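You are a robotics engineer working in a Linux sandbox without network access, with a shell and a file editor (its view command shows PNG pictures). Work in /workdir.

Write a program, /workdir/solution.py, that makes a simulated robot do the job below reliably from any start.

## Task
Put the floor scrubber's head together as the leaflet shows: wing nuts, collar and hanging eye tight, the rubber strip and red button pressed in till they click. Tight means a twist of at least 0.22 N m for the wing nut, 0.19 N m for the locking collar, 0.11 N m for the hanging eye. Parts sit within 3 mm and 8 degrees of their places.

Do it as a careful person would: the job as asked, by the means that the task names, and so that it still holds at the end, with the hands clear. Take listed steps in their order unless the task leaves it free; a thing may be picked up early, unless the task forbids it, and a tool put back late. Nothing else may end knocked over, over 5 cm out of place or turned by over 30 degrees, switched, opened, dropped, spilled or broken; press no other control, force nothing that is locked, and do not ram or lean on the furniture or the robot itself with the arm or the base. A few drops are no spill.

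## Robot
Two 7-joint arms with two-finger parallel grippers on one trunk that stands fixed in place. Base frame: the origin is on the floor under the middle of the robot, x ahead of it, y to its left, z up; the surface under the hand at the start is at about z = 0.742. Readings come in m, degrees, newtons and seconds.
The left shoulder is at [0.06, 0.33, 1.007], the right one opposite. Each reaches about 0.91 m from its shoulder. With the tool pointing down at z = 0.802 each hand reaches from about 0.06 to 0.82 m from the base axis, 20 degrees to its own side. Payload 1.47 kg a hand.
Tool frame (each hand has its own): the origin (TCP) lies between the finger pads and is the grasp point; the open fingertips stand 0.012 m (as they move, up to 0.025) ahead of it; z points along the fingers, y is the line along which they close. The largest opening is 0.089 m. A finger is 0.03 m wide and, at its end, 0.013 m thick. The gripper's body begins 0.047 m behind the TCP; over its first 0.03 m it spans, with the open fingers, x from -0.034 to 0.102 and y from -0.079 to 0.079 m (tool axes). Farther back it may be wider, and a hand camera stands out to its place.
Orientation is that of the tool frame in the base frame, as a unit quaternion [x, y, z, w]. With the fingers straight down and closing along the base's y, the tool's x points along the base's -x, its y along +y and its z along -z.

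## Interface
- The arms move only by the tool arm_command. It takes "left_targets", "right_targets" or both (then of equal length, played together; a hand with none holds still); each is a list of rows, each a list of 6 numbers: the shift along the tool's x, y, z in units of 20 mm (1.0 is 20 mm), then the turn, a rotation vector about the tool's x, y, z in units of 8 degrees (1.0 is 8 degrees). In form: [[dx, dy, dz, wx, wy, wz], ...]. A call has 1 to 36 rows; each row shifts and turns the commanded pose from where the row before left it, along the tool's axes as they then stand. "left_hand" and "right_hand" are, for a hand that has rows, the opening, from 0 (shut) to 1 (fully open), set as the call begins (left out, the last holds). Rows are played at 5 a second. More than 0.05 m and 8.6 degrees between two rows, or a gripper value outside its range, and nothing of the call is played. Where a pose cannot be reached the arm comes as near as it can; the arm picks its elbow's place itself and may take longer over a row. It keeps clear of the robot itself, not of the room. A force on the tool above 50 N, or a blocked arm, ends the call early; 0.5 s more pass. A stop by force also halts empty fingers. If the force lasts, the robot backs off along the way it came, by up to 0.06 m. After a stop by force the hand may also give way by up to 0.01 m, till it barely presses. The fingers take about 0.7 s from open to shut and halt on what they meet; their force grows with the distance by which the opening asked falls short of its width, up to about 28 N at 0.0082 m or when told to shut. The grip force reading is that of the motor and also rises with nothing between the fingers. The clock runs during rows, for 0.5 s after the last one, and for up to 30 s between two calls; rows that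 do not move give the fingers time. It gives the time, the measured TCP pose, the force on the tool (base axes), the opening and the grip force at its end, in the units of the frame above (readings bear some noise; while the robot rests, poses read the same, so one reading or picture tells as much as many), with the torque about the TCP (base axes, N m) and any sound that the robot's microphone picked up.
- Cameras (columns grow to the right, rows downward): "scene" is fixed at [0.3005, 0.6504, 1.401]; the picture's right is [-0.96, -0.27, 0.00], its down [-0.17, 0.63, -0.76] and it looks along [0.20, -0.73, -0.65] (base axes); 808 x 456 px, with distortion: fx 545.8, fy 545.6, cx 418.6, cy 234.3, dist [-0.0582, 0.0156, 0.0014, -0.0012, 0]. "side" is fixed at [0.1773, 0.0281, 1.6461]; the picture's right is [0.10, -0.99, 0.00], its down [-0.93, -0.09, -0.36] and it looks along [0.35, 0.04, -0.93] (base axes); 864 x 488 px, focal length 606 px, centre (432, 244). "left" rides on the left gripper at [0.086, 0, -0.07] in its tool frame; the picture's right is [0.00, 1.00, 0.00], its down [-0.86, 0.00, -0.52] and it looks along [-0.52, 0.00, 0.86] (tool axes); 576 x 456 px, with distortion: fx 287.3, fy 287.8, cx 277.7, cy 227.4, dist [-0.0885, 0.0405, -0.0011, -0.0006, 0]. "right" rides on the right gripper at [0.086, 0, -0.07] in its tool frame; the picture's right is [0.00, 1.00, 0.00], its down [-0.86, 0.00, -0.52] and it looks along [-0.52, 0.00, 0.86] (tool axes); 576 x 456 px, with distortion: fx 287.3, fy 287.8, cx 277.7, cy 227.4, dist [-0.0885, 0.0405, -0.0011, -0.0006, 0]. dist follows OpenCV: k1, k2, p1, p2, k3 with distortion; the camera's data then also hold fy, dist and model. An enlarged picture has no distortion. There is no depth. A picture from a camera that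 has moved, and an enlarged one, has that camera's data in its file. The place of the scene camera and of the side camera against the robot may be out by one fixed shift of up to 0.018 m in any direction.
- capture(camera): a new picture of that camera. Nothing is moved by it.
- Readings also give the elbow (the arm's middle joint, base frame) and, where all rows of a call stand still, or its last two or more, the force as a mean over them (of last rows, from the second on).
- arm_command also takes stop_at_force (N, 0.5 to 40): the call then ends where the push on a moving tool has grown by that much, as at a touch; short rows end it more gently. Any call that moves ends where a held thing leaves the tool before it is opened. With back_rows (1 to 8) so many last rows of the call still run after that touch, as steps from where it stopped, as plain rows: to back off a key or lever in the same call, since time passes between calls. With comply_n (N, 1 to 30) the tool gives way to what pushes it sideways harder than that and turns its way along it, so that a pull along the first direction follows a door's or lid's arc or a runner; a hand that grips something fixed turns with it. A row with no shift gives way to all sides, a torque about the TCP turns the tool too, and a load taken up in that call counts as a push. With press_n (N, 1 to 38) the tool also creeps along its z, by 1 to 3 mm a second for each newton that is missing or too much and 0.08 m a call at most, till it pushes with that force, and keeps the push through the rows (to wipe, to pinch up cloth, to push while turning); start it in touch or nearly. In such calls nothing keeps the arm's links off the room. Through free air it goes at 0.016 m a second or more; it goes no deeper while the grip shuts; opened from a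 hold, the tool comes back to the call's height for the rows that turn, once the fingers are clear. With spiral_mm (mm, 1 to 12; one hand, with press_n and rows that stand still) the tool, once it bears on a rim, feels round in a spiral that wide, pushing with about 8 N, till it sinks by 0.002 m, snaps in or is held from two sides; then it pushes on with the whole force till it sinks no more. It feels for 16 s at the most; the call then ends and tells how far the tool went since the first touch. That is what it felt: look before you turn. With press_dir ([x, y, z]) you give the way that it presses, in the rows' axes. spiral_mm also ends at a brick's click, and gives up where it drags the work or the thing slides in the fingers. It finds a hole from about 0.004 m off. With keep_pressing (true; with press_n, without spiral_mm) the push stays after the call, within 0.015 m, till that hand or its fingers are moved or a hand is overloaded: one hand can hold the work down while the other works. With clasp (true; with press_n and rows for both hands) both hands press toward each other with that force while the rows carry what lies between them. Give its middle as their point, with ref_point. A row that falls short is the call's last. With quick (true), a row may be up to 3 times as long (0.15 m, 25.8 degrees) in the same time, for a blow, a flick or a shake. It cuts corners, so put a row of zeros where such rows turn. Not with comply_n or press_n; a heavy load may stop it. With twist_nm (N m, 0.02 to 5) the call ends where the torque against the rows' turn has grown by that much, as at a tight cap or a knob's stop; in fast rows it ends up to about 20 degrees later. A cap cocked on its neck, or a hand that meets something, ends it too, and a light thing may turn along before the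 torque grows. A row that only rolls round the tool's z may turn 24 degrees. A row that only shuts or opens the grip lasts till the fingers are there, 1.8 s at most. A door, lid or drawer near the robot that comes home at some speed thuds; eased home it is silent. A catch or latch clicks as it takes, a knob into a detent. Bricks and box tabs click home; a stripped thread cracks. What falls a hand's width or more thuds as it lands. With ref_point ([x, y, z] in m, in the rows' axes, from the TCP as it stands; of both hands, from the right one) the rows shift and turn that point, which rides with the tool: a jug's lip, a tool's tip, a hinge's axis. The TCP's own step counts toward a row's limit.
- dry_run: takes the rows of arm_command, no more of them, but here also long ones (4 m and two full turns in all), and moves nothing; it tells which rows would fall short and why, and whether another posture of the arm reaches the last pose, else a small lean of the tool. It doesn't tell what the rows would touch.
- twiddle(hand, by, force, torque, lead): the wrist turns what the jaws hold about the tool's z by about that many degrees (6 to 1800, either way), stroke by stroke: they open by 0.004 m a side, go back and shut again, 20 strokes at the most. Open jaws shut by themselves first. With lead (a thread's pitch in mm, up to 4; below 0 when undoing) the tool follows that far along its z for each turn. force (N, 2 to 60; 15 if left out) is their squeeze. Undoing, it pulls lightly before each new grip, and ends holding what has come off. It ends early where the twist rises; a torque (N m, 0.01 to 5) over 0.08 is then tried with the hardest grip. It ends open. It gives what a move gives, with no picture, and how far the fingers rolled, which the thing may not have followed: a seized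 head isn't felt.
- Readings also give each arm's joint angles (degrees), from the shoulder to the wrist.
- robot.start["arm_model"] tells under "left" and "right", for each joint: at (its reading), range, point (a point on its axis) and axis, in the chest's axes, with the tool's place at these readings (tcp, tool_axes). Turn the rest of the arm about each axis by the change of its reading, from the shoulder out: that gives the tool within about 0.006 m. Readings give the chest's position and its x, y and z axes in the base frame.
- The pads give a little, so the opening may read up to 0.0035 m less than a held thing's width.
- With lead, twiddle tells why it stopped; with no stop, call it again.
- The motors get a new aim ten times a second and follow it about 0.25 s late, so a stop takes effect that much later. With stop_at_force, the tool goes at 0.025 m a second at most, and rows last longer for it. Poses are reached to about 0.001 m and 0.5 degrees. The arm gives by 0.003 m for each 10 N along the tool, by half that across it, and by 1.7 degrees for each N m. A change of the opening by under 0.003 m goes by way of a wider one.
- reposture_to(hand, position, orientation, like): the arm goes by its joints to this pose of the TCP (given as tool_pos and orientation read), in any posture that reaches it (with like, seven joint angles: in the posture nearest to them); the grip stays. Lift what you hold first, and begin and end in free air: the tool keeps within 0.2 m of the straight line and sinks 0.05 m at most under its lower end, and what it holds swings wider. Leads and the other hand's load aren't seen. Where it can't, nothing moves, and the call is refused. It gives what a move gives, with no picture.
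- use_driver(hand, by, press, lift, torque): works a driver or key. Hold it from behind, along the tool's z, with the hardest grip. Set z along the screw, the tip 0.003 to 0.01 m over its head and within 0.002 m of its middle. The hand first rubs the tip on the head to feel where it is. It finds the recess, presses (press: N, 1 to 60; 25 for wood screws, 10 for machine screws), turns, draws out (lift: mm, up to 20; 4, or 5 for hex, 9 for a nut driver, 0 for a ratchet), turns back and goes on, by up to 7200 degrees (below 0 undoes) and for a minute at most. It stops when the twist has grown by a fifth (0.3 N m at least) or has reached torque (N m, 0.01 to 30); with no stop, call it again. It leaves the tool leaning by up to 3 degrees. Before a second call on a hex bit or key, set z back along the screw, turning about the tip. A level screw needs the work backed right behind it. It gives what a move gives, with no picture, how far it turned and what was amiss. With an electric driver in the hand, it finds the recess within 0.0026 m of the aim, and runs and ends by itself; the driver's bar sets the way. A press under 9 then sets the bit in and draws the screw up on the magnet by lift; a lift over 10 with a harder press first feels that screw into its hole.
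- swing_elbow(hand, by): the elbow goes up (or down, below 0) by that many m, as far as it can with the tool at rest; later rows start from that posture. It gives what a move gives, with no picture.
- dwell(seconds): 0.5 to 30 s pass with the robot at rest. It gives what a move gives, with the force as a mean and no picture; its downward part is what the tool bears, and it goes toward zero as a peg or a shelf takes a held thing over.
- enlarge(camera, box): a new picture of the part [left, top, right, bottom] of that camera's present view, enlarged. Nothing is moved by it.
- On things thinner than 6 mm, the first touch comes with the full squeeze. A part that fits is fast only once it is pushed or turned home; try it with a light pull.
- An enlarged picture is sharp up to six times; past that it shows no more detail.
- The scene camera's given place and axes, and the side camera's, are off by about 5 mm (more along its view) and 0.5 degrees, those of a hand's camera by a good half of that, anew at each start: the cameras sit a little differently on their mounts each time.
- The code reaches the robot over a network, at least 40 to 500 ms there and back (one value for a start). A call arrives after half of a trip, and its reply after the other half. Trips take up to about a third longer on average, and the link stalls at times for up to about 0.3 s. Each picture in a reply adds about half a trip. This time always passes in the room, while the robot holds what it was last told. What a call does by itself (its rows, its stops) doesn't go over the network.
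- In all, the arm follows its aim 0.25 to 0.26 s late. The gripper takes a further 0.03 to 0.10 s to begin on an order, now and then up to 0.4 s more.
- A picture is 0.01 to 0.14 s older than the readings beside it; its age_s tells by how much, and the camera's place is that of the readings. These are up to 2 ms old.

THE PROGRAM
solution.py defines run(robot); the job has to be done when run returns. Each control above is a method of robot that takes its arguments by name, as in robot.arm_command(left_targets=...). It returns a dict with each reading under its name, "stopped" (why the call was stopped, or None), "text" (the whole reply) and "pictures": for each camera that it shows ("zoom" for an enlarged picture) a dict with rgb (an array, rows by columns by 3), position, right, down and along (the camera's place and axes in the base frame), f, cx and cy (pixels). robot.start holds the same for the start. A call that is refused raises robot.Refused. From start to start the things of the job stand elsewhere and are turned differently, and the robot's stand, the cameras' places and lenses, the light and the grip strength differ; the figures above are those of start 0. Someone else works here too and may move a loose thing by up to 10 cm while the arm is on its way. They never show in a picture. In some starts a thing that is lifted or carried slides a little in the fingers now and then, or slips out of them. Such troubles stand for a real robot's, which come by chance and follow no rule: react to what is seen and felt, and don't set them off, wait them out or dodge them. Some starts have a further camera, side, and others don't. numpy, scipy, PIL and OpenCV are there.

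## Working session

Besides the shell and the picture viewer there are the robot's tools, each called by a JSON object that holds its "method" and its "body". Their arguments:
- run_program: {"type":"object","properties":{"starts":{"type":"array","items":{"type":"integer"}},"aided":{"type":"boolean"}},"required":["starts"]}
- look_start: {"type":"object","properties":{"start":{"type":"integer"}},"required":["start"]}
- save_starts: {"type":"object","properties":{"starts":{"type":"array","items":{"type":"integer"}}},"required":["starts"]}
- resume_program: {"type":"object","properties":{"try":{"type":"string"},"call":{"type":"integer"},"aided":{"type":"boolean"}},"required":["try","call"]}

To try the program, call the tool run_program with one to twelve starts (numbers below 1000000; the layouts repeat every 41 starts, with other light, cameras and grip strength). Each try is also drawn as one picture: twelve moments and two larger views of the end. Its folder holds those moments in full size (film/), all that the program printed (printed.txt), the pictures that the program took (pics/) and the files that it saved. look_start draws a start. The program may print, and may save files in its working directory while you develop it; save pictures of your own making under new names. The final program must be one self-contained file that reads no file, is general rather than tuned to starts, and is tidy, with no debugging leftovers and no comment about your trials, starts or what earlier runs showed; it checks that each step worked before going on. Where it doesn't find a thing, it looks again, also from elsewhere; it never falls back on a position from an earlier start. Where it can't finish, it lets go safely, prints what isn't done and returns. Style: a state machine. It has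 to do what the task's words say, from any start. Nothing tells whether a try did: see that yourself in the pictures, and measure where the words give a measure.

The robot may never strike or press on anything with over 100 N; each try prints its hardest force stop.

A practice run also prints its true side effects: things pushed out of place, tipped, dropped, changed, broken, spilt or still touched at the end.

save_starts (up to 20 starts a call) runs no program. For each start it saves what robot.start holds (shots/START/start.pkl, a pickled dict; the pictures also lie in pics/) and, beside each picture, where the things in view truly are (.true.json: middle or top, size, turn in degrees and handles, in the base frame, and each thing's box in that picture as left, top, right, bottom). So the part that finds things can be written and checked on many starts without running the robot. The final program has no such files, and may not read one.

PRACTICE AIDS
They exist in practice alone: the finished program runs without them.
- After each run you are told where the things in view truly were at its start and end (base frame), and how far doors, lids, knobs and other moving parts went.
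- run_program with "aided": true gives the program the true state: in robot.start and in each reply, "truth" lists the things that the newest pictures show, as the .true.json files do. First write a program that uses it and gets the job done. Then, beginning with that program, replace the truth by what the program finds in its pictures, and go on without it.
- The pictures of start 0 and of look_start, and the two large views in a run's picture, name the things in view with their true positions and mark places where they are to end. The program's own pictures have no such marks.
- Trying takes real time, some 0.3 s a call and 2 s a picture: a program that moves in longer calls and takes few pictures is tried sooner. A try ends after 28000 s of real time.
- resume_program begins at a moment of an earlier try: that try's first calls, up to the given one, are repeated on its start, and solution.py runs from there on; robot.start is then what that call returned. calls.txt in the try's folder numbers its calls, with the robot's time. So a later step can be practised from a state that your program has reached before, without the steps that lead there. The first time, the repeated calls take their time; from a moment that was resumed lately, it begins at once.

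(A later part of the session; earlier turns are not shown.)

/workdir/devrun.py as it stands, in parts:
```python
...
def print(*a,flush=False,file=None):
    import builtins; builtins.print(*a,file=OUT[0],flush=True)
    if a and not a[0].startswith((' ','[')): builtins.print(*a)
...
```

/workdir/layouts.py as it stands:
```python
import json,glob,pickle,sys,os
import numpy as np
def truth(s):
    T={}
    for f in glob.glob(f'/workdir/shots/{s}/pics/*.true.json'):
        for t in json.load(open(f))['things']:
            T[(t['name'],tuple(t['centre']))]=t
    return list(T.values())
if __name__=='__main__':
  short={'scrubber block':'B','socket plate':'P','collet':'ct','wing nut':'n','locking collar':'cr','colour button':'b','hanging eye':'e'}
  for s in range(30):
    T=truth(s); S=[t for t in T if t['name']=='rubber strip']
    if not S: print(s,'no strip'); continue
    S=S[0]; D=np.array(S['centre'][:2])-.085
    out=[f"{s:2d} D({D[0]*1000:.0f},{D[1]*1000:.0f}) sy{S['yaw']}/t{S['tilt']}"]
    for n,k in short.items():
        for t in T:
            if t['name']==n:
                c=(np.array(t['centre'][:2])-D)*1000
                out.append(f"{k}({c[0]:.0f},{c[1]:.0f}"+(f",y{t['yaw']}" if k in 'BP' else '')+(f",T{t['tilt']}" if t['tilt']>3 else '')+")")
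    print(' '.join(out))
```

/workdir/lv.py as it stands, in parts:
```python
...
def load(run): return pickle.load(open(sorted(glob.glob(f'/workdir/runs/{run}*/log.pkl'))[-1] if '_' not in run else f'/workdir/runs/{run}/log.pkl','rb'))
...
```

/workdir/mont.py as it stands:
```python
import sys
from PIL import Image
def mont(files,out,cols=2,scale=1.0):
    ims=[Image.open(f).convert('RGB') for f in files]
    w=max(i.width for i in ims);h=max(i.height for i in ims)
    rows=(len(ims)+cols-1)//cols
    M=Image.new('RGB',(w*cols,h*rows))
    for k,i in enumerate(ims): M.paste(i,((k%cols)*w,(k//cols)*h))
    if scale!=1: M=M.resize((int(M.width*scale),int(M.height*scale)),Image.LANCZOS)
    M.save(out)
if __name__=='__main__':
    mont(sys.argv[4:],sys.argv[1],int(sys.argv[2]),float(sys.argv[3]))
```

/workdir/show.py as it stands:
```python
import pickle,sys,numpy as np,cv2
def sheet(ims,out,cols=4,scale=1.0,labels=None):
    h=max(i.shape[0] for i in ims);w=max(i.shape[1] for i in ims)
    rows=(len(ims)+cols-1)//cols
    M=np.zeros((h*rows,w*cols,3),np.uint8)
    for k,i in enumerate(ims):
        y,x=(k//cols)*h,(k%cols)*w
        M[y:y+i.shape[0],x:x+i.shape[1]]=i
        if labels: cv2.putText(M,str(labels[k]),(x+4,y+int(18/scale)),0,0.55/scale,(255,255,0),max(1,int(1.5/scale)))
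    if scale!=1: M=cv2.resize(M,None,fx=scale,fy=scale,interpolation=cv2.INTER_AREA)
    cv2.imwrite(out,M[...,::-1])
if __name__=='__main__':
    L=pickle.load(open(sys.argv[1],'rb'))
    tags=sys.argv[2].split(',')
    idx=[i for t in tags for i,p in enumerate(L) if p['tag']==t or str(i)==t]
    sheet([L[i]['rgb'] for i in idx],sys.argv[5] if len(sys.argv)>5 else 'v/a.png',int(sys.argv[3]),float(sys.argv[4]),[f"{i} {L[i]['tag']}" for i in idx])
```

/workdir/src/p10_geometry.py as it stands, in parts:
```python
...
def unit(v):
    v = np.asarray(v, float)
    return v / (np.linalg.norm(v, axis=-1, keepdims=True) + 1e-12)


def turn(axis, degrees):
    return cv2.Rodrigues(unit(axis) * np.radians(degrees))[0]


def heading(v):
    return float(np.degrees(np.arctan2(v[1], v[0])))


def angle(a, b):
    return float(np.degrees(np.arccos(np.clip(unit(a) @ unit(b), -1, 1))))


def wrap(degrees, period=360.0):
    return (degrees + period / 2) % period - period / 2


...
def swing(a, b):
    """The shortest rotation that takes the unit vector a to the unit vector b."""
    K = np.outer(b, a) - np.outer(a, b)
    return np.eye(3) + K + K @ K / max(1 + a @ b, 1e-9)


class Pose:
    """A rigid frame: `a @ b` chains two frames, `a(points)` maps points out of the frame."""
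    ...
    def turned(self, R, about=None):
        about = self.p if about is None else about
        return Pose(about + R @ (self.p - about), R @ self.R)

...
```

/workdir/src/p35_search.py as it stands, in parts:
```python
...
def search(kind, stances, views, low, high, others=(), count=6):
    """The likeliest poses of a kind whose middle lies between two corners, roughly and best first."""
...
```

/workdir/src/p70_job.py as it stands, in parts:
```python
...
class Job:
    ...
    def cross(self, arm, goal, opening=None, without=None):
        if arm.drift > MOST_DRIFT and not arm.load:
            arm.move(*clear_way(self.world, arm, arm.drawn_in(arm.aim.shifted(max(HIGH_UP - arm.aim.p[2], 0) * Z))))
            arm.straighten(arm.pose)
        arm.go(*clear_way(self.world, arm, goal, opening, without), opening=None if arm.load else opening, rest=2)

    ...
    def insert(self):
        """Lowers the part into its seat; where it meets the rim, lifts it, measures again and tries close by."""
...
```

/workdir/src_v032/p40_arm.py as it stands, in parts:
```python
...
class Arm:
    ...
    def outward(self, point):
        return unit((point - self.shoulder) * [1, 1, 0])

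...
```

```bash
cd /workdir; sort -k3 -n /tmp/mem.log | head -2; grep -h -E "THREAD|peak MB" runs/035*/dev.txt | sort | uniq -c; python q.py 035 70 45
```

```text
20:24:37 MemAvailable: 1350004 kB 11.09
20:24:17 MemAvailable: 1378572 kB 11.16
      1       peak MB 286 cpu 492
      1       peak MB 289 cpu 358
      1       peak MB 294 cpu 359
      1       peak MB 294 cpu 460
      1       peak MB 295 cpu 478
      1       peak MB 295 cpu 481
      1       peak MB 296 cpu 481
      1       peak MB 308 cpu 520
      1       peak MB 315 cpu 614
      1       peak MB 318 cpu 1475
     10       {'OPENBLAS_NUM_THREADS': '1', 'OMP_NUM_THREADS': '1'} 2
== 035_start45
[1000s c124] SCREW wing nut
    twists 10: [0.237, 0.267, 0.263, 0.34]
[1351s c259] SCREW wing nut
    twists 8: [0.193, 0.203, 0.24, 0.34]
[1756s c413] CHECK locking collar
    BLOCK #58 q0.29 moved [-0.05 0.51] -0.01
    left j [ 11.1 30.4 17.3 88.8 -11.6 47.3 -8.5] p [662.5 49.2 924.4] aimgap 0.7 F [ 0.5 -0.4 -0.8]
    right j [-10.9 11.2 -11. 91.5 2. 77.3 -1.4] p [ 560.9 -519.6 1039.6] aimgap 0.6 F [0.8 0.6 0.6]
    >>> locking collar, check: the block is not where it was
[1768s c417] RECOVER locking collar
[1956s c450] SCREW locking collar
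    !! right arm_command stopped in row 3 (right hand): the arm was blocked (forearm on something outside); the commanded pose is now the measured one []
    left j [-21.7 11.1 1. 91.4 -0.3 77.4 0. ] p [ 560.1 521.3 1039.5] aimgap 0.2 F [-0.2 0.6 -0.5]
    right j [ -28. 56.7 49.2 95.1 19.5 33.1 -100.1] p [675.1 -89.1 808.9] aimgap 0.0 F [ 0.1 -0.8 -0.3]
    >>> locking collar, screw: something is in the way beside the block
[1977s c456] RECOVER locking collar
[2113s c494] SCREW locking collar
    BLOCK #69 q0.18 moved [ 1. -0.6] -0.53
    left j [ 25.9 50. -0.3 53.7 0.2 73.7 135.1] p [687.4 28.3 906. ] aimgap 0.0 F [ 0.3 -0.3 0.7]
    right j [-33.1 63.6 55. 96.8 5.4 31.2 -91.2] p [663.3 -90.2 786.4] aimgap 16.0 F [ 0.3 -1. 0.1]
    >>> locking collar, screw: the block is not where it was
[2163s c505] RECOVER locking collar
[2375s c552] SCREW locking collar
    BLOCK #75 q0.19 moved [-14.08 4.8 ] -0.42
    left j [ 24.4 45.7 2.4 61.6 -1.9 70. 136.1] p [676.7 32.4 904.1] aimgap 0.2 F [ 0.4 0.7 -0.2]
    right j [-35.1 63.5 56.3 100.8 4.2 27.9 -90. ] p [652.6 -89.4 784.6] aimgap 1.7 F [-0.4 -2.3 3.6]
    >>> locking collar, screw: the block is not where it was
[2420s c563] RECOVER locking collar
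[2620s c603] SCREW locking collar
    twists 5: [0.123, 0.243, 0.27, 0.317]
[3005s c698] SCREW hanging eye
    twists 3: [-0.133, 0.133, 0.163]
[3384s c759] PICK red button
    right cost 10.8 w17.8 point in tool [-9. 0. 22.5] lean 24 picklean 24 spin 34 (225, 0) side 0
[3465s c785] PRESS red button
    snap
[3513s c807] PICK rubber strip
    hand #108 q0.43 d[-1.12 0.08 0.02] r[ 1.18 0. -0.01] err[0.55 0.02 2.29] tt3
[3568s c835] CHECK rubber strip
    BLOCK #111 q0.46 moved [-4.68 1.4 ] 0.06
    seated #113 q0.39 [ -0.47 0.08 -11.7 ] yaw -0.1 tilt 0.9 err[ 0.13 -0.27 -1.71] tt0
[3587s c843] PRESS rubber strip
    snap
[3594s c847] CHECK rubber strip
    seated #116 q0.36 [ 0.07 0.09 -11.73] yaw -0.0 tilt 0.8 err[ 0.34 0.22 -1.73] tt0
[1636s real 3611 sim 2034 c855] FINISH rubber strip
    >>> The scrubber head is put together.
== 035_start70
[136s c29] CALIBRATE socket plate
    left j [30.1 36.1 -8. 78.6 4.9 65.3 88.5] p [639. 68.2 895.4] aimgap 0.7 F [-0.3 0.3 0.7]
    right j [-19.4 11.2 -1.5 91.1 0.1 77.9 0. ] p [ 560. -519.6 1040.2] aimgap 0.3 F [ 0.2 -0.5 0. ]
    >>> socket plate, calibrate: the views of the block do not agree
[284s c49] RECOVER socket plate
[630s c97] SORT socket plate
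    wing nut [ 545.5 -221.19 752.18] yaw 47.5 tilt 89.3 err[ 3.7 10.23 6.3 ] tt97
    red button [ 590.72 -151.85 748.12] yaw 3.4 tilt 0.0 err[0.72 0.15 4.12] tt0
[1003s c104] PICK socket plate
    hand #19 q0.45 d[ 1.18 -0.35 -0.18] r[ 0.13 -0.36 -0.07] err[ 0.87 -0.85 -0.01] tt0
[1195s c177] SCREW wing nut
    twists 10: [0.237, 0.23, 0.3, 0.333]
[1681s c288] PICK wing nut
    right cost 28.9 w33.8 point in tool [-12.5 -0. 21.93] lean -50 picklean 46 spin 117 (180, 0) side 0
    left j [-20.6 11.1 0. 91.3 0. 77.7 0.5] p [ 560. 518.6 1040. ] aimgap 0.2 F [ 0.7 0. -0.1]
    right j [ -33.4 53.1 38.1 90.7 5.7 74.1 -130.2] p [ 554.3 -241.1 771.2] aimgap 0.4 F [-0.3 -0.7 -0.2]
    >>> wing nut, pick: the fingers did not close on it as expected
[1693s c294] RECOVER wing nut
    !! right arm_command ['heard: thud']
[1794s c322] SORT wing nut
    wing nut [695.15 253.99 749.28] yaw -34.0 tilt 104.8 err[ 47.38 135.86 -64.21] tt0
[1931s c322] LOOK wing nut
    part #44 q0.36 [693.04 250.75 744.45] yaw -29.5 tilt 70.1 err[ 44.99 133.09 -63.24] tt0
[2015s c327] NUDGE wing nut
    left j [ -5.9 40.3 16.7 86.2 -12.8 55.4 -22.8] p [680.6 254.5 818.7] aimgap 0.1 F [ 0.2 -0.2 -0.6]
    right j [-23.9 11.1 3.4 91.6 -0.5 77.3 0.4] p [ 560.3 -520.2 1038. ] aimgap 0.1 F [ 0.1 -0.1 -0.2]
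    >>> wing nut, nudge: no hand can get at it as it lies
[2015s c327] RECOVER wing nut
[2130s c361] SORT wing nut
    wing nut [733.9 239.72 750.1 ] yaw -33.8 tilt 97.4 err[ 85.53 121.68 -62.16] tt0
    collet [688.66 241.13 739.87] yaw 0.5 tilt 0.0 err[ 1.66 2.13 -4.78] tt0
[2272s c361] LOOK wing nut
    part #46 q0.18 [732.96 237.67 753.05] yaw -41.5 tilt 79.5 err[ 83.61 120.49 -56.18] tt0
    left j [ 21. 37.8 -13.7 95.3 13.9 33.3 97.3] p [712. 224.1 817.7] aimgap 0.4 F [-0.2 0.2 0.2]
    right j [-19. 11.1 -2.4 91.4 0.9 77.4 -0.8] p [ 560. -522.2 1039.8] aimgap 0.0 F [0.5 0.1 0. ]
    >>> wing nut, look: it is not where it was seen
[2317s c366] RECOVER wing nut
[2423s c394] SORT wing nut
    STRIP #47 q0.25 moved [-0.56 -2.43] 0.14
    wing nut [510.05 233.35 752.26] yaw 137.5 tilt 97.4 err[-126.42 130.48 -59.99] tt0
[2539s c394] LOOK wing nut
    part #48 q0.17 [509.36 242.26 745.91] yaw 39.5 tilt 102.4 err[-127.7 124.81 -67.18] tt0
    left j [ 18.2 12.8 -5.5 127.1 1.9 40.3 105.1] p [519.7 226.7 822.6] aimgap 0.1 F [-0.3 -0.3 0. ]
    right j [-12.1 11.3 -9.5 91.5 1.8 77.3 -0.9] p [ 561.6 -518.5 1037.5] aimgap 0.2 F [ 0.2 -0.2 -0.3]
    >>> wing nut, look: it is not where it was seen
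[2581s c399] RECOVER wing nut
[2688s c428] SORT wing nut
    wing nut [705.46 238.41 740.88] yaw 152.6 tilt 0.0 err[ 62.46 128.41 -60.37] tt0
[2776s c428] LOOK wing nut
    part #50 q0.18 [704.12 232.84 741.75] yaw -176.1 tilt 92.1 err[ 60.41 132.55 -69.61] tt0
    left j [ 15.9 46.1 -9.8 75.1 8.4 59.2 101.4] p [708.6 224.9 818. ] aimgap 0.1 F [-0.6 -0.8 1.1]
    right j [-18.6 10.8 -2.4 91.8 0.6 77.2 -0.2] p [ 560. -519.6 1039.8] aimgap 0.2 F [1.1 0.4 0.4]
    >>> wing nut, look: it is not where it was seen
[2823s c434] RECOVER wing nut
[2935s c466] SORT wing nut
    wing nut [508.35 388.78 753.66] yaw -51.1 tilt 108.5 err[-142.26 273.52 -60.43] tt0
[3043s c466] LOOK wing nut
    part #52 q0.17 [507.03 391.14 744.84] yaw -133.9 tilt 110.3 err[-142.35 287.69 -69.54] tt0
    left j [-15.2 0.6 10. 150.8 -1.6 13.7 93.2] p [483.3 368.1 817.3] aimgap 0.1 F [-0.4 0.2 -0.6]
    right j [-12.6 10.8 -9.1 91.7 1.9 77.6 -1.1] p [ 559. -518.3 1040.6] aimgap 0.1 F [ 0.9 -1.3 -0.6]
    >>> wing nut, look: it is not where it was seen
[3095s c471] RECOVER wing nut
[3215s c500] SORT wing nut
    wing nut [662.74 236.28 750.08] yaw 103.4 tilt 97.4 err[ 29.15 128.52 -62.18] tt0
[3308s c500] LOOK wing nut
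    part #54 q0.15 [666.87 241.07 743.76] yaw -37.9 tilt 91.1 err[ 17.9 123.37 -67.42] tt0
    left j [ 22.6 39.3 -16.9 87.8 12.5 54.8 98.5] p [672.2 228.8 819.6] aimgap 0.1 F [-0.1 -0.5 -0.1]
    right j [-19.7 11.2 -1.4 91.1 0.5 77.7 -0.5] p [ 560.2 -520.3 1040.3] aimgap 0.1 F [ 0.6 -0.4 -0.3]
    >>> wing nut, look: it is not where it was seen
[3424s c506] RECOVER wing nut
[3506s c535] SORT wing nut
    wing nut [654.42 237.3 745.94] yaw 1.1 tilt 0.0 err[ 11.42 127.3 -55.31] tt0
[3587s c535] LOOK wing nut
    part #56 q0.08 [641.71 239.92 744.69] yaw -47.6 tilt 97.3 err[ -8.54 123.51 -67.56] tt0
    left j [15.2 33.9 -6.3 94.4 4.7 51.9 73.2] p [650.4 225.6 823.9] aimgap 0.6 F [-0.4 0. -0.2]
    right j [-13.4 11. -8.4 92.1 1.5 77. -1.1] p [ 559.4 -520.6 1036.1] aimgap 0.3 F [1. 0. 0.]
    >>> wing nut, look: it is not where it was seen
[3611s c540] RECOVER wing nut
[3687s c571] SORT wing nut
    wing nut [508.28 239.64 748.44] yaw 42.5 tilt 88.3 err[-128.13 122.47 -62.28] tt0
[3774s c571] LOOK wing nut
    part #58 q0.18 [507.84 235.04 742.59] yaw 143.2 tilt 97.4 err[-129.38 132.79 -69.67] tt0
[3807s c582] LOOK wing nut
    part #59 q0.22 [505.49 233.2 745.92] yaw 139.7 tilt 105.3 err[-131.35 130.3 -67.65] tt0
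[3828s c591] LOOK wing nut
    part #60 q0.18 [503.79 235.06 745.84] yaw 50.6 tilt 108.5 err[-131.79 119.55 -68.26] tt0
[3848s c601] LOOK wing nut
    part #61 q0.15 [507.34 184.18 746.63] yaw -138.8 tilt 103.7 err[-141.84 81.36 -66.68] tt0
    left j [ 7.7 13.6 6.3 127.6 -2.1 39.1 -89.9] p [516.7 217. 815.3] aimgap 0.1 F [-0.1 0.1 0.7]
    right j [ -9.6 11.2 -13.1 91.9 3. 77.2 -2.4] p [ 558.5 -521.9 1037.5] aimgap 0.1 F [ 0. -0.2 -0.1]
    >>> wing nut, look: it is not where it was seen
[3859s c605] RECOVER wing nut
[3925s c633] SORT wing nut
    STRIP #62 q0.28 moved [-0.62 -2.97] -0.03
    wing nut [ 503.87 -239.75 751.95] yaw -126.9 tilt 98.6 err[-146.88 -344.03 -60.52] tt0
[4005s c633] LOOK wing nut
    part #63 q0.16 [ 498.81 -245.51 749.07] yaw 138.7 tilt 82.1 err[-137.9 -348.18 -60.6 ] tt0
    left j [ 50.6 36.6 1.7 106.9 -4.1 6.4 33.4] p [ 469.1 -203.9 806.9] aimgap 0.1 F [-0.4 0. -0.1]
    right j [-19.5 11.2 -1.5 91.2 0.2 77.8 0. ] p [ 559.9 -519.8 1039.6] aimgap 1.3 F [ 0. -0.2 -0.1]
    >>> wing nut, look: it is not where it was seen
[1844s real 4032 sim 1536 c639] FINISH wing nut
    >>> Not done: wing nut, collet, locking collar, hanging eye, red button, rubber strip
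```

```bash
cd /workdir && sed -n '/1956s\|real 1956/,/real 2700/p' runs/035_start45/dev.txt | grep -v -E "err\[.*tt|^\[.*(CHOOSE|SORT|SURVEY)" | cut -c1-190 | head -70; sed -n '/real 16[0-9][0-9].*LOOK wing/,/real 1794/p' runs/035_start70/dev.txt | cut -c1-190; grep -n "LOOK wing" runs/035_start70/dev.txt | head -4; python -c "
import pickle,pprint
s=pickle.load(open('shots/4/start.pkl','rb')); pprint.pprint(s['arm_model']['right'],width=160)"
```

```text
[851s real 1956 sim 857 c450] SCREW locking collar
      BLOCK #63 q0.70 moved [-0.06 -0.37] 0.13
      !! right arm_command stopped in row 3 (right hand): the arm was blocked (forearm on something outside); the commanded pose is now the measured one []
      feel 4 TOUCH off [ 7.03  0.36 14.9 ] F [ 0.1 -0.8 -0.3] 
      left j [-21.7  11.1   1.   91.4  -0.3  77.4   0. ] p [ 560.1  521.3 1039.5] aimgap 0.2 F [-0.2  0.6 -0.5]
      right j [ -28.    56.7   49.2   95.1   19.5   33.1 -100.1] p [675.1 -89.1 808.9] aimgap 0.0 F [ 0.1 -0.8 -0.3]
locking collar, screw: something is in the way beside the block
[866s real 1977 sim 872 c456] RECOVER locking collar
      reposture_to right [-32.9  36.2  56. ] [-16.6  28.3  31.7]
      STRIP #64 q0.41 moved [ 0.69 -3.31] 0.01
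[910s real 2086 sim 926 c486] CHECK locking collar
      BLOCK #65 q0.76 moved [0.08 0.3 ] -0.10
      BLOCK #66 q0.75 moved [-0.09  0.7 ] 0.08
[950s real 2113 sim 947 c494] SCREW locking collar
      BLOCK #68 q0.64 moved [ 0.12 -0.68] -0.02
      feel 4 free off [ 3.26 -0.17  6.1 ] F [0.8 0.5 0.3] 
      BLOCK #69 q0.18 moved [ 1.  -0.6] -0.53
      left j [ 25.9  50.   -0.3  53.7   0.2  73.7 135.1] p [687.4  28.3 906. ] aimgap 0.0 F [ 0.3 -0.3  0.7]
      right j [-33.1  63.6  55.   96.8   5.4  31.2 -91.2] p [663.3 -90.2 786.4] aimgap 16.0 F [ 0.3 -1.   0.1]
      widths [57.9]
locking collar, screw: the block is not where it was
[972s real 2163 sim 978 c505] RECOVER locking collar
      reposture_to right [-39.1  41.8  66.2] [-16.5  27.4  31. ]
      reposture_to left [-15.1  20.3  42.1] [ 4.7 16.7 15.8]
      reposture_to left [ -8.1  11.2 -14.7] [-15.7  11.2  -5.7]
      STRIP #70 q0.54 moved [ 1.29 -3.23] 0.08
[1030s real 2335 sim 1056 c544] CHECK locking collar
      BLOCK #71 q0.76 moved [0.37 0.77] -0.14
      BLOCK #72 q0.76 moved [-0.09  0.05] -0.03
[1071s real 2375 sim 1091 c552] SCREW locking collar
      BLOCK #74 q0.67 moved [-0.17  0.57] 0.33
      feel 4 free off [-6.95 -0.28 -9.9 ] F [-0.2 -0.2  0.7] 
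      BLOCK #75 q0.19 moved [-14.08   4.8 ] -0.42
      left j [ 24.4  45.7   2.4  61.6  -1.9  70.  136.1] p [676.7  32.4 904.1] aimgap 0.2 F [ 0.4  0.7 -0.2]
      right j [-35.1  63.5  56.3 100.8   4.2  27.9 -90. ] p [652.6 -89.4 784.6] aimgap 1.7 F [-0.4 -2.3  3.6]
      widths [58.5]
locking collar, screw: the block is not where it was
[1093s real 2420 sim 1125 c563] RECOVER locking collar
      reposture_to right [-43.   40.8  70.3] [-19.   24.6  34.1]
      STRIP #76 q0.40 moved [ 0.42 -3.46] -0.03
[1147s real 2580 sim 1195 c595] CHECK locking collar
      BLOCK #77 q0.78 moved [0.08 0.17] -0.05
      BLOCK #78 q0.76 moved [-0.15  0.57] -0.00
[1187s real 2620 sim 1229 c603] SCREW locking collar
      BLOCK #80 q0.70 moved [0.46 0.12] 0.22
      feel 4 free off [-0.12 -0.59  0.8 ] F [-0.5  0.1 -0.5] 
      BLOCK #81 q0.66 moved [-0.13 -0.58] -0.12
      feel 4 free off [-0.83 -0.83  0.15] F [0.5 0.9 0. ] 
      !! left arm_command stopped in row 22 (left hand): the torque grew by the amount asked; the commanded pose is now the measured one []
      twist -0.157 spin -26 w 38.5 F [ 0.3 -0.6  0.2]
      twist 0.123 spin -31 w 38.5 F [ 0.  -0.8  0.6]
      twist 0.243 spin -36 w 38.5 F [ 0.7 -1.3 -0.7]
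      twist 0.270 spin -38 w 38.5 F [1.9 1.1 0.8]
      twist 0.317 spin -41 w 38.5 F [ 0.6 -2.6  0. ]
      widths [57.9, 38.6, 39.0, 38.9, 38.8, 38.7, 38.5]
[1275s real 2888 sim 1486 c652] CHECK locking collar
      reposture_to right [-45.5  41.6  72.7] [-19.3  23.3  33.5]
      BLOCK #82 q0.72 moved [-0.19 -0.44] -0.44
      reposture_to left [-8.6 32.8 49.3] [24.4 24.8  1.3]
      BLOCK #83 q0.75 moved [-0.26 -0.16] -0.01
[1296s real 2915 sim 1508 c665] LOOK hanging eye
      reposture_to left [  3.8  12.4 -28.4] [-19.3  11.   -1.6]
[1312s real 2942 sim 1526 c671] PLAN hanging eye
[1312s real 2945 sim 1526 c672] PICK hanging eye
      right cost 1.0 w25.5 point in tool [ 0.    0.   18.37] lean 0 picklean 0 spin 4 (0, 0) side 0
      feel 3 free off [ 0.48 -0.06  0.1 ] F [ 0.7 -0.3  0. ] 
      feel 2.5 free off [-0.32  0.74  0.8 ] F [ 0.4 -0.1  0.1] 
      grip w 25.6 ff 27.9
[1330s real 2963 sim 1543 c681] CARRY hanging eye
      BLOCK #87 q0.56 moved [ 0.5  -0.27] -0.13
[752s real 1651 sim 606 c283] LOOK wing nut
      part #42 q0.61 [ 541.94 -224.05  746.54] yaw 37.3 tilt 95.9 err[-0.04  0.34 -0.47] tt97
[761s real 1670 sim 612 c287] PLAN wing nut
[761s real 1681 sim 612 c288] PICK wing nut
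      right cost 28.9 w33.8 point in tool [-12.5   -0.    21.93] lean -50 picklean 46 spin 117 (180, 0) side 0
      feel 3 free off [ 0.06 -0.14  0.78] F [-1.  -0.3  2.1] 
      feel 2.5 TOUCH off [-0.64 -0.34  5.07] F [-1.  -1.2  0.8] 
      grip w 0.1 ff 20.5
      left j [-20.6  11.1   0.   91.3   0.   77.7   0.5] p [ 560.   518.6 1040. ] aimgap 0.2 F [ 0.7  0.  -0.1]
      right j [ -33.4   53.1   38.1   90.7    5.7   74.1 -130.2] p [ 554.3 -241.1  771.2] aimgap 0.4 F [-0.3 -0.7 -0.2]
wing nut, pick: the fingers did not close on it as expected
[785s real 1693 sim 624 c294] RECOVER wing nut
      !! right arm_command  ['heard: thud']
[788s real 1695 sim 626 c296] SURVEY wing nut
[836s real 1794 sim 682 c322] SORT wing nut
65:[395s real 1106 sim 246 c140] LOOK wing nut
110:[684s real 1496 sim 575 c273] LOOK wing nut
116:[752s real 1651 sim 606 c283] LOOK wing nut
139:[836s real 1931 sim 682 c322] LOOK wing nut
{'at': [-57.49, 38.86, 83.86, 93.67, -38.91, 83.28, -150.02],
 'axis': [[0.0, 0.0, 1.0],
          [0.8433, 0.5374, 0.0],
          [0.3371, -0.5291, 0.7787],
          [-0.3258, 0.7105, 0.6238],
          [0.8599, 0.4969, -0.1168],
          [-0.5003, 0.8658, -0.0001],
          [0.0002, 0.0, -1.0]],
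 'point': [[0.06, -0.33, 0.0],
           [0.06, -0.33, 0.0],
           [0.1588, -0.485, 0.2282],
           [0.2052, -0.4607, 0.2246],
           [0.5301, -0.3291, 0.2445],
           [0.5301, -0.3291, 0.2445],
           [0.5959, -0.2911, 0.1475]],
 'range': [[-175.0, 175.0], [-116.0, 118.0], [-175.0, 175.0], [-3.0, 181.0], [-175.0, 175.0], [-95.0, 178.0], [-175.0, 175.0]],
 'slides': [False, False, False, False, False, False, False],
 'tcp': [0.596, -0.2911, -0.0023],
 'tool_axes': [[-1.0, -0.0007, -0.0002], [-0.0007, 1.0, 0.0], [0.0002, 0.0, -1.0]]}
```

```bash
cd /workdir && python q.py 035 20 22 24 25 28 68 48 67 | grep -v -E "twists|snap|SCREW (wing|lock|hang)|PRESS|right j|left j" | cut -c1-160
```

```text
== 035_start20
[2602s c571] INSERT red button
[2636s c584] LOOK rubber strip
    part #81 q0.30 [759.75 191.11 744. ] yaw 90.1 tilt 0.0 err[-0.25 1.11 0. ] tt0
[2703s c597] PICK rubber strip
    left cost 14.8 w6.0 point in tool [-5. 0. 22.17] lean 0 picklean 0 spin 98 (180, 0) side 1
    hand #82 q0.38 d[-1.29 -0.12 0. ] r[0.21 0. 0.09] err[-0.55 -0.65 0.95] tt1
[2735s c609] CARRY rubber strip
    >>> rubber strip, carry: the left hand has no clear way
[2748s c609] RECOVER rubber strip
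[2957s c653] PICK rubber strip
    left cost 15.3 w6.0 point in tool [-5. 0. 22.17] lean 0 picklean 0 spin 98 (180, 0) side 1
    hand #85 q0.19 d[ 0.63 -0.08 -0. ] r[-0.06 -0. 0.12] err[-0.29 1.7 0.77] tt3
[2988s c664] CARRY rubber strip
    >>> rubber strip, carry: the left hand has no clear way
[3008s c664] RECOVER rubber strip
[3167s c698] SORT rubber strip
    STRIP #86 q0.29 moved [ 1.08 -0.09] -0.39
[3172s c698] LOOK rubber strip
    part #87 q0.29 [760.02 192.83 744. ] yaw 89.9 tilt 0.0 err[0.02 0.83 0. ] tt0
[3265s c710] PICK rubber strip
    left cost 15.6 w6.0 point in tool [ 0. 0. 22.17] lean 0 picklean 0 spin 98 (180, 0) side 1
    hand #88 q0.20 d[ 0.24 -0.09 0. ] r[-0.1 0. 0.12] err[-0.69 1.12 0.19] tt2
[3296s c722] CARRY rubber strip
    hand #90 q0.26 d[ 0.45 -0. 0. ] r[-0.04 -0. 0. ] err[-0.02 -1.23 0.28] tt2
[3422s c730] INSERT_STRIP rubber strip
[3445s c738] CHECK rubber strip
    seated #93 q0.25 [ -0.55 0.18 -12.79] yaw -179.9 tilt 0.6 err[ 0.04 0.86 -2.79] tt0
[1783s real 3475 sim 2086 c746] FINISH rubber strip
    >>> The scrubber head is put together.
== 035_start22
[841s c56] PICK socket plate
    hand #11 q0.47 d[ 1.11 -0.38 -0.14] r[ 0.22 -0.41 -0.14] err[ 0.5 0.24 -0.67] tt0
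[1345s c218] PICK wing nut
    hand #30 q0.63 d[-0.45 0.32 2.64] r[-1.27 0.38 0.96] err[-0.41 -0.18 -0.31] tt2
[1360s c227] CARRY wing nut
    hand #32 q0.61 d[-1.65 0.09 -0.05] r[-1.46 -0.06 0.68] err[0.27 0.11 0.04] tt3
[1754s c355] PICK collet
    >>> collet, pick: the part turned between the fingers
[1766s c361] RECOVER collet
[2040s c398] PICK collet
    left cost 9.4 w30.4 point in tool [-5. -0. 19.65] lean 57 picklean 16 spin 65 (0, 0) side None
    hand #44 q0.72 d[ 0.29 -0.41 -1.23] r[ 2.5 -2.18 -1.64] err[-0.02 1.01 0.8 ] tt76
[2064s c406] SET_DOWN collet
[3171s c698] PICK rubber strip
    hand #87 q0.17 d[ 0.28 -0.13 0.01] r[-0.04 -0. -0.2 ] err[0.17 0.1 0.06] tt1
[3196s c710] CARRY rubber strip
    hand #89 q0.32 d[ 0.56 -0.27 0.02] r[-0.27 -0. 0.38] err[-0.11 -0.38 3.51] tt4
[3224s c717] INSERT_STRIP rubber strip
[1570s real 3292 sim 1974 c733] FINISH rubber strip
    >>> The scrubber head is put together.
== 035_start24
[861s c69] INSERT socket plate
    hand #15 q0.25 d[-0.01 -0.09 0.01] r[ 0.42 -0. 1.16] err[ 0.26 0.18 -0.84] tt1
    hand #16 q0.36 d[ 0.03 -0.62 -0.33] r[-3.26 -0.01 4.6 ] err[ 0.49 0.12 -0.2 ] tt1
    3 touches
[998s c99] PICK wing nut
    !! left arm_command stopped in row 8 (left hand): the held thing left the tool; the commanded pose is now the measured one []
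    >>> wing nut, pick: the part slipped out of the fingers
[1006s c105] RECOVER wing nut
[3271s c669] PICK rubber strip
    hand #93 q0.31 d[-0.29 -0.03 0. ] r[ 0.05 0. -0.06] err[ 0.29 -0.42 0.21] tt2
[3294s c681] CARRY rubber strip
    hand #95 q0.26 d[ 0.06 0.05 -0. ] r[ 0.25 -0. 0.05] err[-0.28 0.74 0.12] tt2
[3409s c688] INSERT_STRIP rubber strip
[3431s c696] CHECK rubber strip
    BLOCK #96 q0.45 moved [ 3.55 -0.91] -0.03
[1620s real 3462 sim 2158 c704] FINISH rubber strip
    >>> The scrubber head is put together.
== 035_start25
[903s c65] CARRY socket plate
    BLOCK #12 q0.24 moved [5.58 0.24] -0.03
    >>> socket plate, carry: the block is not where it was
[923s c69] RECOVER socket plate
[2703s c509] LOOK hanging eye
    part #64 q0.68 [516.05 -38.88 743.04] yaw 60.5 tilt 0.0 err[ 0.05 0.12 -1.89] tt0
[3165s c598] PICK red button
    left cost 9.9 w17.8 point in tool [-12.5 0. 21.5] lean 16 picklean 16 spin -51 (90, 0) side 0
[3274s c636] LOOK rubber strip
    part #86 q0.27 [710.04 190.93 744. ] yaw 90.0 tilt 0.0 err[0.04 0.93 0. ] tt0
[3434s c657] CARRY rubber strip
    hand #89 q0.32 d[ 0.05 0.06 -0. ] r[ 0.73 -0. 0.04] err[0.53 0.29 0.28] tt1
[3450s c664] INSERT_STRIP rubber strip
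[1582s real 3498 sim 2088 c680] FINISH rubber strip
    >>> The scrubber head is put together.
== 035_start28
[2384s c549] CARRY red button
    hand #75 q0.53 d[ 0.27 -0.01 -0.36] r[ 0.9 0.42 -2.96] err[0.5 0.33 0.5 ] tt3
[2398s c554] INSERT red button
[2477s c574] MAKE_ROOM rubber strip
[2594s c616] INSERT_STRIP rubber strip
[1310s real 2663 sim 1549 c632] FINISH rubber strip
    >>> The scrubber head is put together.
== 035_start48
[301s c49] SORT socket plate
    STRIP #9 q0.29 moved [1. 4.81] 0.44
[977s c97] CARRY wing nut
    hand #20 q0.62 d[-0.34 -0.03 2.45] r[-1.46 0.25 -0.01] err[0.4 0.18 0.05] tt2
[1304s c217] PICK wing nut
    left cost 9.1 w2.8 point in tool [ 9. 0. 19.97] lean 0 picklean 0 spin -109 (0, 0) side 0
[1730s c376] PICK locking collar
    hand #49 q0.68 d[-0.72 -0.33 -1.14] r[-0.49 -0.22 -0.04] err[-0.13 0.86 -0.32] tt1
[2496s c567] PICK red button
    right cost 22.0 w17.8 point in tool [-12.5 0. 22.5] lean -16 picklean 47 spin -109 (285, 0) side 0
    >>> red button, pick: the fingers met something on the way down
[2504s c571] RECOVER red button
[2554s c577] PICK red button
    right cost 18.9 w17.8 point in tool [-9. 0. 22.5] lean -16 picklean 45 spin -115 (270, 0) side 0
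    >>> red button, pick: the fingers met something on the way down
[2565s c582] RECOVER red button
[2605s c589] PICK red button
    right cost 20.2 w17.8 point in tool [-12.5 0. 22.5] lean -16 picklean 44 spin -108 (285, 0) side 0
    hand #75 q0.59 d[-0.16 -0.05 -0.05] r[-4.58 2.02 1.41] err[-0.32 0.71 -0.33] tt63
[2643s c601] INSERT red button
    >>> red button, insert: it does not go in
    18 touches
[2889s c697] RECOVER red button
[2945s c712] PICK red button
    right cost 19.8 w17.8 point in tool [-12.5 0. 22.5] lean -16 picklean 44 spin -102 (15, 0) side 0
    hand #103 q0.57 d[-0.54 0.01 -0.5 ] r[-5.17 2.12 1.65] err[-0.46 0.75 0.78] tt62
[2985s c725] INSERT red button
    5 touches
[3107s c771] LOOK rubber strip
    part #118 q0.31 [659.73 140.37 744. ] yaw 90.4 tilt 0.0 err[-0.27 0.37 0. ] tt0
[3191s c781] PICK rubber strip
    left cost 14.6 w6.0 point in tool [-5. 0. 22.17] lean 8 picklean 8 spin -69 (0, 0) side 1
    hand #119 q0.29 d[-0.3 -0.22 -0.04] r[ 0.15 0. -0.58] err[ 0.16 -0.06 -0.03] tt1
[3251s c800] INSERT_STRIP rubber strip
[3286s c808] CHECK rubber strip
    BLOCK #122 q0.39 moved [-4.11 -1.34] 1.60
    seated #124 q0.30 [ 0.85 -0.19 -5.62] yaw 0.0 tilt 1.0 err[ 0.8 -1.31 4.38] tt0
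    >>> rubber strip, check: it is not fully home
[3323s c816] RECOVER rubber strip
[3478s c845] CHECK rubber strip
    seated #130 q0.32 [ 0.7 0.1 -8.9] yaw 0.0 tilt 0.4 err[ 0.19 -0.11 1.1 ] tt0
[1690s real 3493 sim 2129 c853] FINISH rubber strip
    >>> The scrubber head is put together.
== 035_start67
[915s c82] LOOK wing nut
    part #17 q0.07 [616.59 284.9 743.97] yaw -43.8 tilt 86.9 err[90.86 32.86 -9.5 ] tt0
    >>> wing nut, look: it is not where it was seen
[944s c86] RECOVER wing nut
[1200s c119] PICK wing nut
    hand #20 q0.60 d[-0.34 -0.06 -0.32] r[ 2.75 -0.2 -2.09] err[-0.04 -0.85 -0.42] tt2
[1229s c133] INSERT wing nut
    3 touches
[1631s c269] INSERT wing nut
    7 touches
[3096s c648] INSERT red button
[3224s c683] CARRY rubber strip
    hand #97 q0.30 d[ 0.06 0.01 -0. ] r[ 0.2 -0. 0.02] err[-0.7 0.75 0.63] tt1
[3251s c690] INSERT_STRIP rubber strip
[3291s c698] CHECK rubber strip
    BLOCK #98 q0.26 moved [-1.59 -0.09] -0.18
    >>> rubber strip, check: the block is not where it was
[3304s c702] RECOVER rubber strip
[1606s real 3532 sim 2163 c739] FINISH rubber strip
    >>> The scrubber head is put together.
== 035_start68
[237s c49] SORT socket plate
    wing nut [ 612.53 -293.18 745.92] yaw 154.3 tilt 0.0 err[1.53 2.82 5.67] tt0
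[794s c56] PICK socket plate
    hand #11 q0.49 d[-0.84 -0.2 0.04] r[ 0.14 -0.19 0.04] err[ 0.56 -0.04 -0.44] tt0
[1635s c340] PICK collet
    hand #42 q0.65 d[-0.48 0.04 -0.59] r[-0.03 0.33 -3.01] err[0.25 0.08 0.61] tt0
[2161s c475] PICK hanging eye
    hand #61 q0.44 d[-2.28 0.28 1.74] r[-0.05 -0.53 -0.56] err[-0.75 1.47 -1.35] tt99
[2182s c483] SET_DOWN hanging eye
[2231s c495] PICK hanging eye
    left cost 22.5 w25.5 point in tool [-12.5 0. 22.37] lean -42 picklean 57 spin 33 (180, 0) side 0
[2777s c646] PICK rubber strip
    hand #88 q0.27 d[-0.46 0.24 -0.02] r[ 0.09 0. -0.21] err[0.26 0.26 1.44] tt1
[2803s c658] CARRY rubber strip
    hand #90 q0.28 d[ 0.03 -0.1 0. ] r[ 0.62 -0. 0.01] err[-0.86 0.14 0.94] tt2
[2825s c665] INSERT_STRIP rubber strip
[2859s c673] CHECK rubber strip
    BLOCK #91 q0.50 moved [3.95 1.47] -0.24
[1389s real 2885 sim 1749 c681] FINISH rubber strip
    >>> The scrubber head is put together.
```

```bash
cd /workdir && cat > /tmp/t25.py <<'E'
import sys; sys.path.insert(0,'/workdir')
from dev import *
st=pickle.load(open('shots/4/start.pkl','rb')); chest=Pose(st['chest position'],np.transpose(st['chest axes']))
def fk(side,q):
    m=st['arm_model'][side]; T=chest; pts=[]; ax=[]
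    for p,a,q0,qi in zip(m['point'],m['axis'],m['at'],q):
        pts.append(T(p)); ax.append(T.R@a); T=T@Pose().turned(turn(a,qi-q0),np.array(p))
    return np.array(pts),np.array(ax),T@Pose(m['tcp'],np.transpose(m['tool_axes']))
if __name__=='__main__':
  for q in ([-28,56.7,49.2,95.1,19.5,33.1,-100.1],[-33.1,63.6,55,96.8,5.4,31.2,-91.2],[-35.1,63.5,56.3,100.8,4.2,27.9,-90],[-33.4,53.1,38.1,90.7,5.7,74.1,-130.2]):
    P,A,T=fk('right',q); print((P[[2,3,4,6]]*1000).round().tolist(),T.p*1000,T.axis,'j5 axis',A[4],'j6',A[5])
    for post in([.515,-.348,.911],[.515,-.288,.911]):
        d=post-P[4]; s=d@A[4]; print('   along',round(s*1000),'off',round(np.linalg.norm(d-s*A[4])*1000),'in j6 dir',round(d@A[5]*1000),'other',round(d@np.cross(A[4],A[5])*1000))
    print('elbow rel',[(round((P[3]-P[4])@v*1000)) for v in (A[4],A[5],np.cross(A[4],A[5]))])
E
python /tmp/t25.py; grep -n "reposture_to\|^\[" runs/035_start45/dev.txt | grep -A1 -E "SCREW|CHECK" | grep reposture; python mont.py v/a.png 3 0.8 runs/035_start45/film/0[5-9]*.png runs/035_start45/film/11*.png
```

```text
[[277.0, -445.0, 1168.0], [312.0, -419.0, 1139.0], [580.0, -263.0, 975.0], [662.0, -204.0, 905.0]] [675.24 -89.2  809.19] [ 0.09  0.77 -0.64] j5 axis [ 0.6   0.53 -0.59] j6 [0.21 0.61 0.76]
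   along -47 off 116 in j6 dir -114 other -17
   along -15 off 93 in j6 dir -78 other -52
elbow rel [-342, -26, -73]
[[280.0, -473.0, 1137.0], [315.0, -445.0, 1110.0], [573.0, -271.0, 947.0], [654.0, -205.0, 883.0]] [663.5  -90.47 786.54] [ 0.06  0.76 -0.64] j5 axis [ 0.57  0.6  -0.56] j6 [0.09 0.64 0.77]
   along -59 off 84 in j6 dir -81 other -22
   along -23 off 67 in j6 dir -43 other -51
elbow rel [-342, -7, -77]
[[275.0, -481.0, 1138.0], [311.0, -453.0, 1112.0], [558.0, -270.0, 943.0], [641.0, -204.0, 880.0]] [652.21 -89.27 783.72] [ 0.07  0.76 -0.64] j5 axis [ 0.53  0.63 -0.57] j6 [0.08 0.64 0.77]
   along -54 off 78 in j6 dir -78 other -10
   along -16 off 54 in j6 dir -39 other -37
elbow rel [-342, -6, -77]
[[256.0, -459.0, 1183.0], [294.0, -446.0, 1150.0], [595.0, -390.0, 978.0], [620.0, -327.0, 875.0]] [ 554.39 -240.97  771.09] [-0.44  0.57 -0.69] j5 axis [ 0.73  0.26 -0.64] j6 [0.19 0.81 0.55]
   along -5 off 113 in j6 dir -18 other -111
   along 11 off 146 in j6 dir 31 other -142
elbow rel [-342, -8, -77]
265:      reposture_to right [-45.5  41.6  72.7] [-19.3  23.3  33.5]
```

View /workdir/v/a.png

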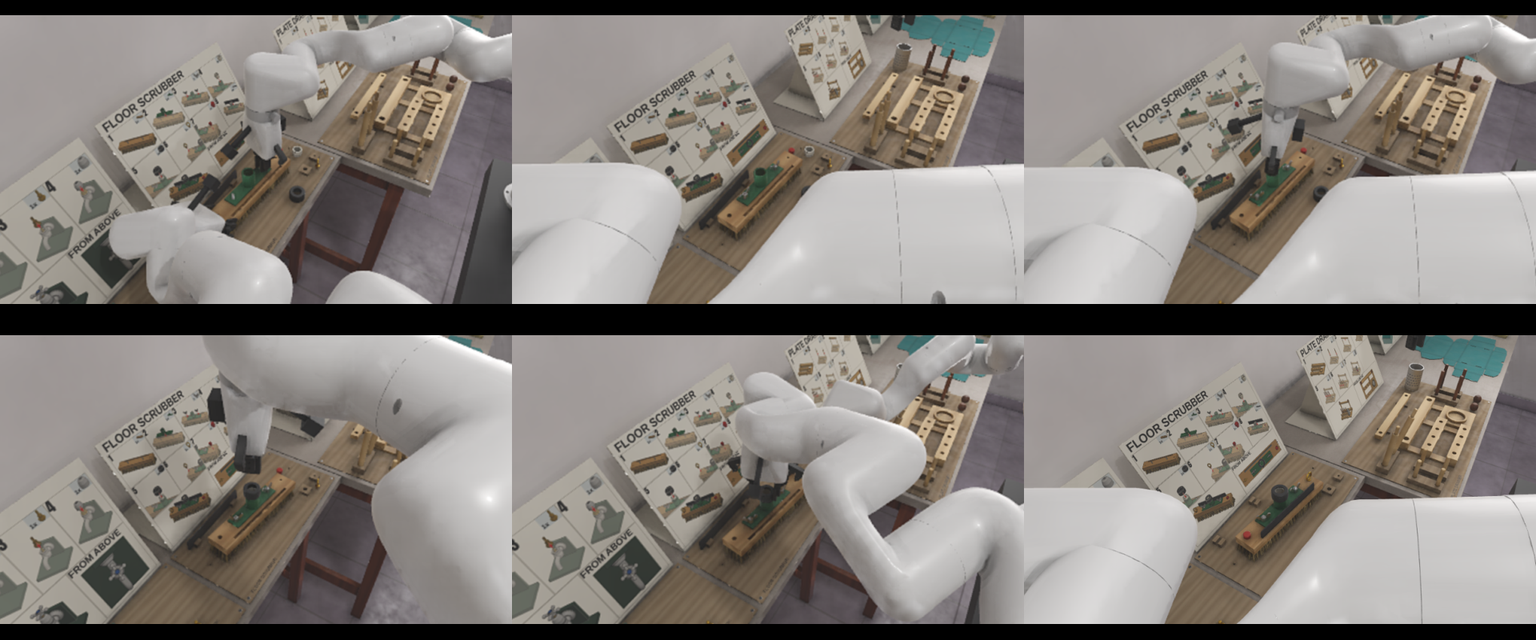

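```bash
cd /workdir && cat tplan.py | head -50; cat > /tmp/t26.py <<'E'
import sys,re; sys.path.insert(0,'/workdir'); sys.path.insert(0,'/tmp')
from t25 import *
arms={s:Arm(None,s,st) for s in('left','right')}
def wf(self,tool,swivel):
    ahead=usual=swing(-Z,tool.axis)@self.outward(tool.p)
    for _ in range(3):
        wrist=tool.p-WRIST_BACK*tool.axis-WRIST_ASIDE*ahead
        d=np.linalg.norm(wrist-self.shoulder); way=(wrist-self.shoulder)/d
        up=turn(way,-self.sign*swivel)@unit(Z-way[2]*way)
        bend=np.arccos(min((d*d+.351**2-.298**2)/(2*d*.351),1))+np.radians(12.75)
        along=way*np.cos(bend)-up*np.sin(bend)
        ahead=unit(along-(along@tool.axis)*tool.axis+.15*usual)
    hinge=np.cross(ahead,tool.axis); along=unit(along-(along@hinge)*hinge)
    return Pose(wrist,np.transpose([np.cross(hinge,along),hinge,along]))
if __name__=='__main__':
  rows=[]
  for f in glob.glob('/workdir/runs/03[0-5]*/dev.txt'):
    for l in open(f):
        m=re.search(r'(left|right) j \[(.*?)\]',l)
        if m:
            q=np.array(m[2].split(),float); a=arms[m[1]]; P,A,T=fk(m[1],q)
            if angle(T.axis,-Z)>15:
                way=unit(P[4]-a.shoulder); e=P[3]-a.shoulder; e=unit(e-(e@way)*way); up=unit(Z-way[2]*way); sw=-a.sign*np.degrees(np.arctan2(np.cross(up,e)@way,up@e))
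                W=wf(a,T,sw)
                print(m[1],'lean %.0f to %.0f swivel %.0f j3 %.0f j5 %.0f j6 %.0f'%(angle(T.axis,-Z),wrap(heading(T.axis)-heading(T.p-a.shoulder)),sw,q[2],q[4],q[5]),'err %.0f mm hinge %.0f along %.0f'%(np.linalg.norm(W.p-P[4])*1000,angle(W.R[:,1],A[5]),angle(W.axis,A[4])))
E
python /tmp/t26.py | sort -u | head -50
```

```text
from dev import *
from layouts import truth
KN={'socket plate':PLATE_KIND,'collet':COLLET_KIND,'wing nut':NUT_KIND,'locking collar':COLLAR_KIND,'rubber strip':STRIP_KIND,'colour button':BUTTON_KIND,'hanging eye':EYE_KIND}
def world_of(s,rng):
    st=pickle.load(open(f'shots/{s}/start.pkl','rb')); T=truth(s)
    W=World([Arm(None,x,st) for x in('left','right')])
    S=[t for t in T if t['name']=='rubber strip'][0]; W.board=Pose([S['centre'][0]-.085,S['centre'][1]-.085,.744])
    b=[t for t in T if t['name']=='scrubber block'][0]; W.block=Pose([*b['centre'][:2],.796],turn(Z,b['yaw']))
    T=sorted(T,key=lambda t:W.block.inv(t['centre'])[0])
    for t in T:
        if t['name'] in KN:
            k=KN[t['name']]; p=[p for p in W.parts if p.kind is k and not p.lying][0]
            if t['tilt']>45:
                way=min((w for w,_ in k.ways),key=lambda w:abs(w-t['tilt']))
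                p.lying=resting(k.shape,turn(Z,rng.uniform(0,360))@turn(X,way),.744 if t['foot_top_z'][0]>.735 else .744).shifted([*t['centre'][:2],0])
            else:
                R=turn(Z,t['yaw'])@turn(Y,t['tilt']); p.lying=Pose(np.array(t['centre'])-R@k.shape.centre,R)
                if t['tilt']<3: p.lying.p[2]=t['foot_top_z'][0]
    return W
def gstr(c,part,W):
    g=c.grasp; q=g.tool.inv(g.point)
    return f"{c.arm.side[0]}{c.cost:.0f}"+(f"/l{angle(g.tool.axis,-Z)*np.sign(g.tool.R[2,0]):.0f}" if angle(g.tool.axis,-Z)>1 else '')+(f"/u{q[0]*1000:.0f}" if abs(q[0])>1e-4 else '')+('/tilt' if c.start[1] else '')
def plan_all(W,rng):
    out=[]; t0=time.time()
    for p in W.parts:
        t1=time.time()
        c=next(carries_to_seat(W,p),None); o=p.name.split()[-1][:3]+(':T ' if angle(p.lying.axis,Z)>45 else ':')
        if not c or c.cost>12:
            b,cost=elbow_room(W,p)
            if cost<(c.cost if c else np.inf)-4: W.block=b; o+='shift(%s) '%(c and round(c.cost)); c=next(carries_to_seat(W,p),None)
        if not c:
            d=next(detours(W,p),None)
            if d:
                o+='via '+gstr(d,p,W)+'->t%.0f '%angle(d.goal.pose.axis,Z); p.lying=d.goal.pose; c=next(carries_to_seat(W,p),None)
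        o+=gstr(c,p,W)+('/w%.0f'%(c.grasp.width*1000) if c.grasp.width<.005 else '') if c else 'NONE'
        p.lying=None; p.seated=p.seat.spun(0 if p.shape in(PLATE,STRIP) else rng.uniform(0,180))@Pose(p.home*Z)
        if p.thread:
            S=screwings(W,p); o+=(f"[{S[0].worker.side[0]}{S[0].cost:.0f}"+(f"/l{angle(S[0].axis,-Z):.0f}" if angle(S[0].axis,-Z)>1 else '')+"]" if S[0].cost>4 else '') if S else '[NONE]'
        if time.time()-t1>8: o+='(%.0fs)'%(time.time()-t1)
        if len(o)>6: out.append(o)
    return ' '.join(out)
if __name__=='__main__':
  rng=np.random.default_rng(int(sys.argv[2]) if len(sys.argv)>2 else 0)
  for s in map(int,sys.argv[1].split(',')):
    if os.path.exists(f'v/sorted{s}.pkl'):
        from tsort import sorted_world
        W=sorted_world(s)
        if s==9: W.parts[5].lying.p+=[.0,-.002,.009]
        if s==29: W.parts[2].lying.p[2]-=.0005
    else: W=world_of(s,rng)
left lean 15 to -1 swivel 9 j3 17 j5 -12 j6 47 err 2 mm hinge 1 along 179
left lean 15 to 1 swivel -8 j3 -14 j5 14 j6 33 err 2 mm hinge 2 along 179
left lean 30 to -0 swivel 1 j3 2 j5 -4 j6 6 err 2 mm hinge 1 along 180
left lean 38 to -92 swivel -11 j3 -18 j5 49 j6 75 err 6 mm hinge 4 along 176
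left lean 50 to -82 swivel 20 j3 27 j5 36 j6 58 err 7 mm hinge 5 along 176
left lean 57 to -114 swivel -169 j3 11 j5 34 j6 114 err 19 mm hinge 16 along 156
right lean 16 to -9 swivel -0 j3 -0 j5 -14 j6 8 err 8 mm hinge 5 along 1
right lean 16 to -93 swivel 4 j3 8 j5 -28 j6 45 err 6 mm hinge 4 along 3
right lean 18 to 44 swivel 6 j3 16 j5 13 j6 33 err 4 mm hinge 3 along 1
right lean 45 to -115 swivel 1 j3 2 j5 -34 j6 82 err 5 mm hinge 3 along 3
right lean 46 to 117 swivel 30 j3 38 j5 6 j6 74 err 2 mm hinge 2 along 2
right lean 47 to -109 swivel 11 j3 16 j5 -47 j6 84 err 7 mm hinge 4 along 4
right lean 50 to 62 swivel 39 j3 49 j5 20 j6 33 err 9 mm hinge 6 along 3
right lean 50 to 62 swivel 49 j3 56 j5 4 j6 28 err 9 mm hinge 6 along 3
right lean 50 to 64 swivel 48 j3 55 j5 5 j6 31 err 8 mm hinge 5 along 3
right lean 50 to 75 swivel 20 j3 31 j5 42 j6 48 err 10 mm hinge 6 along 5
```

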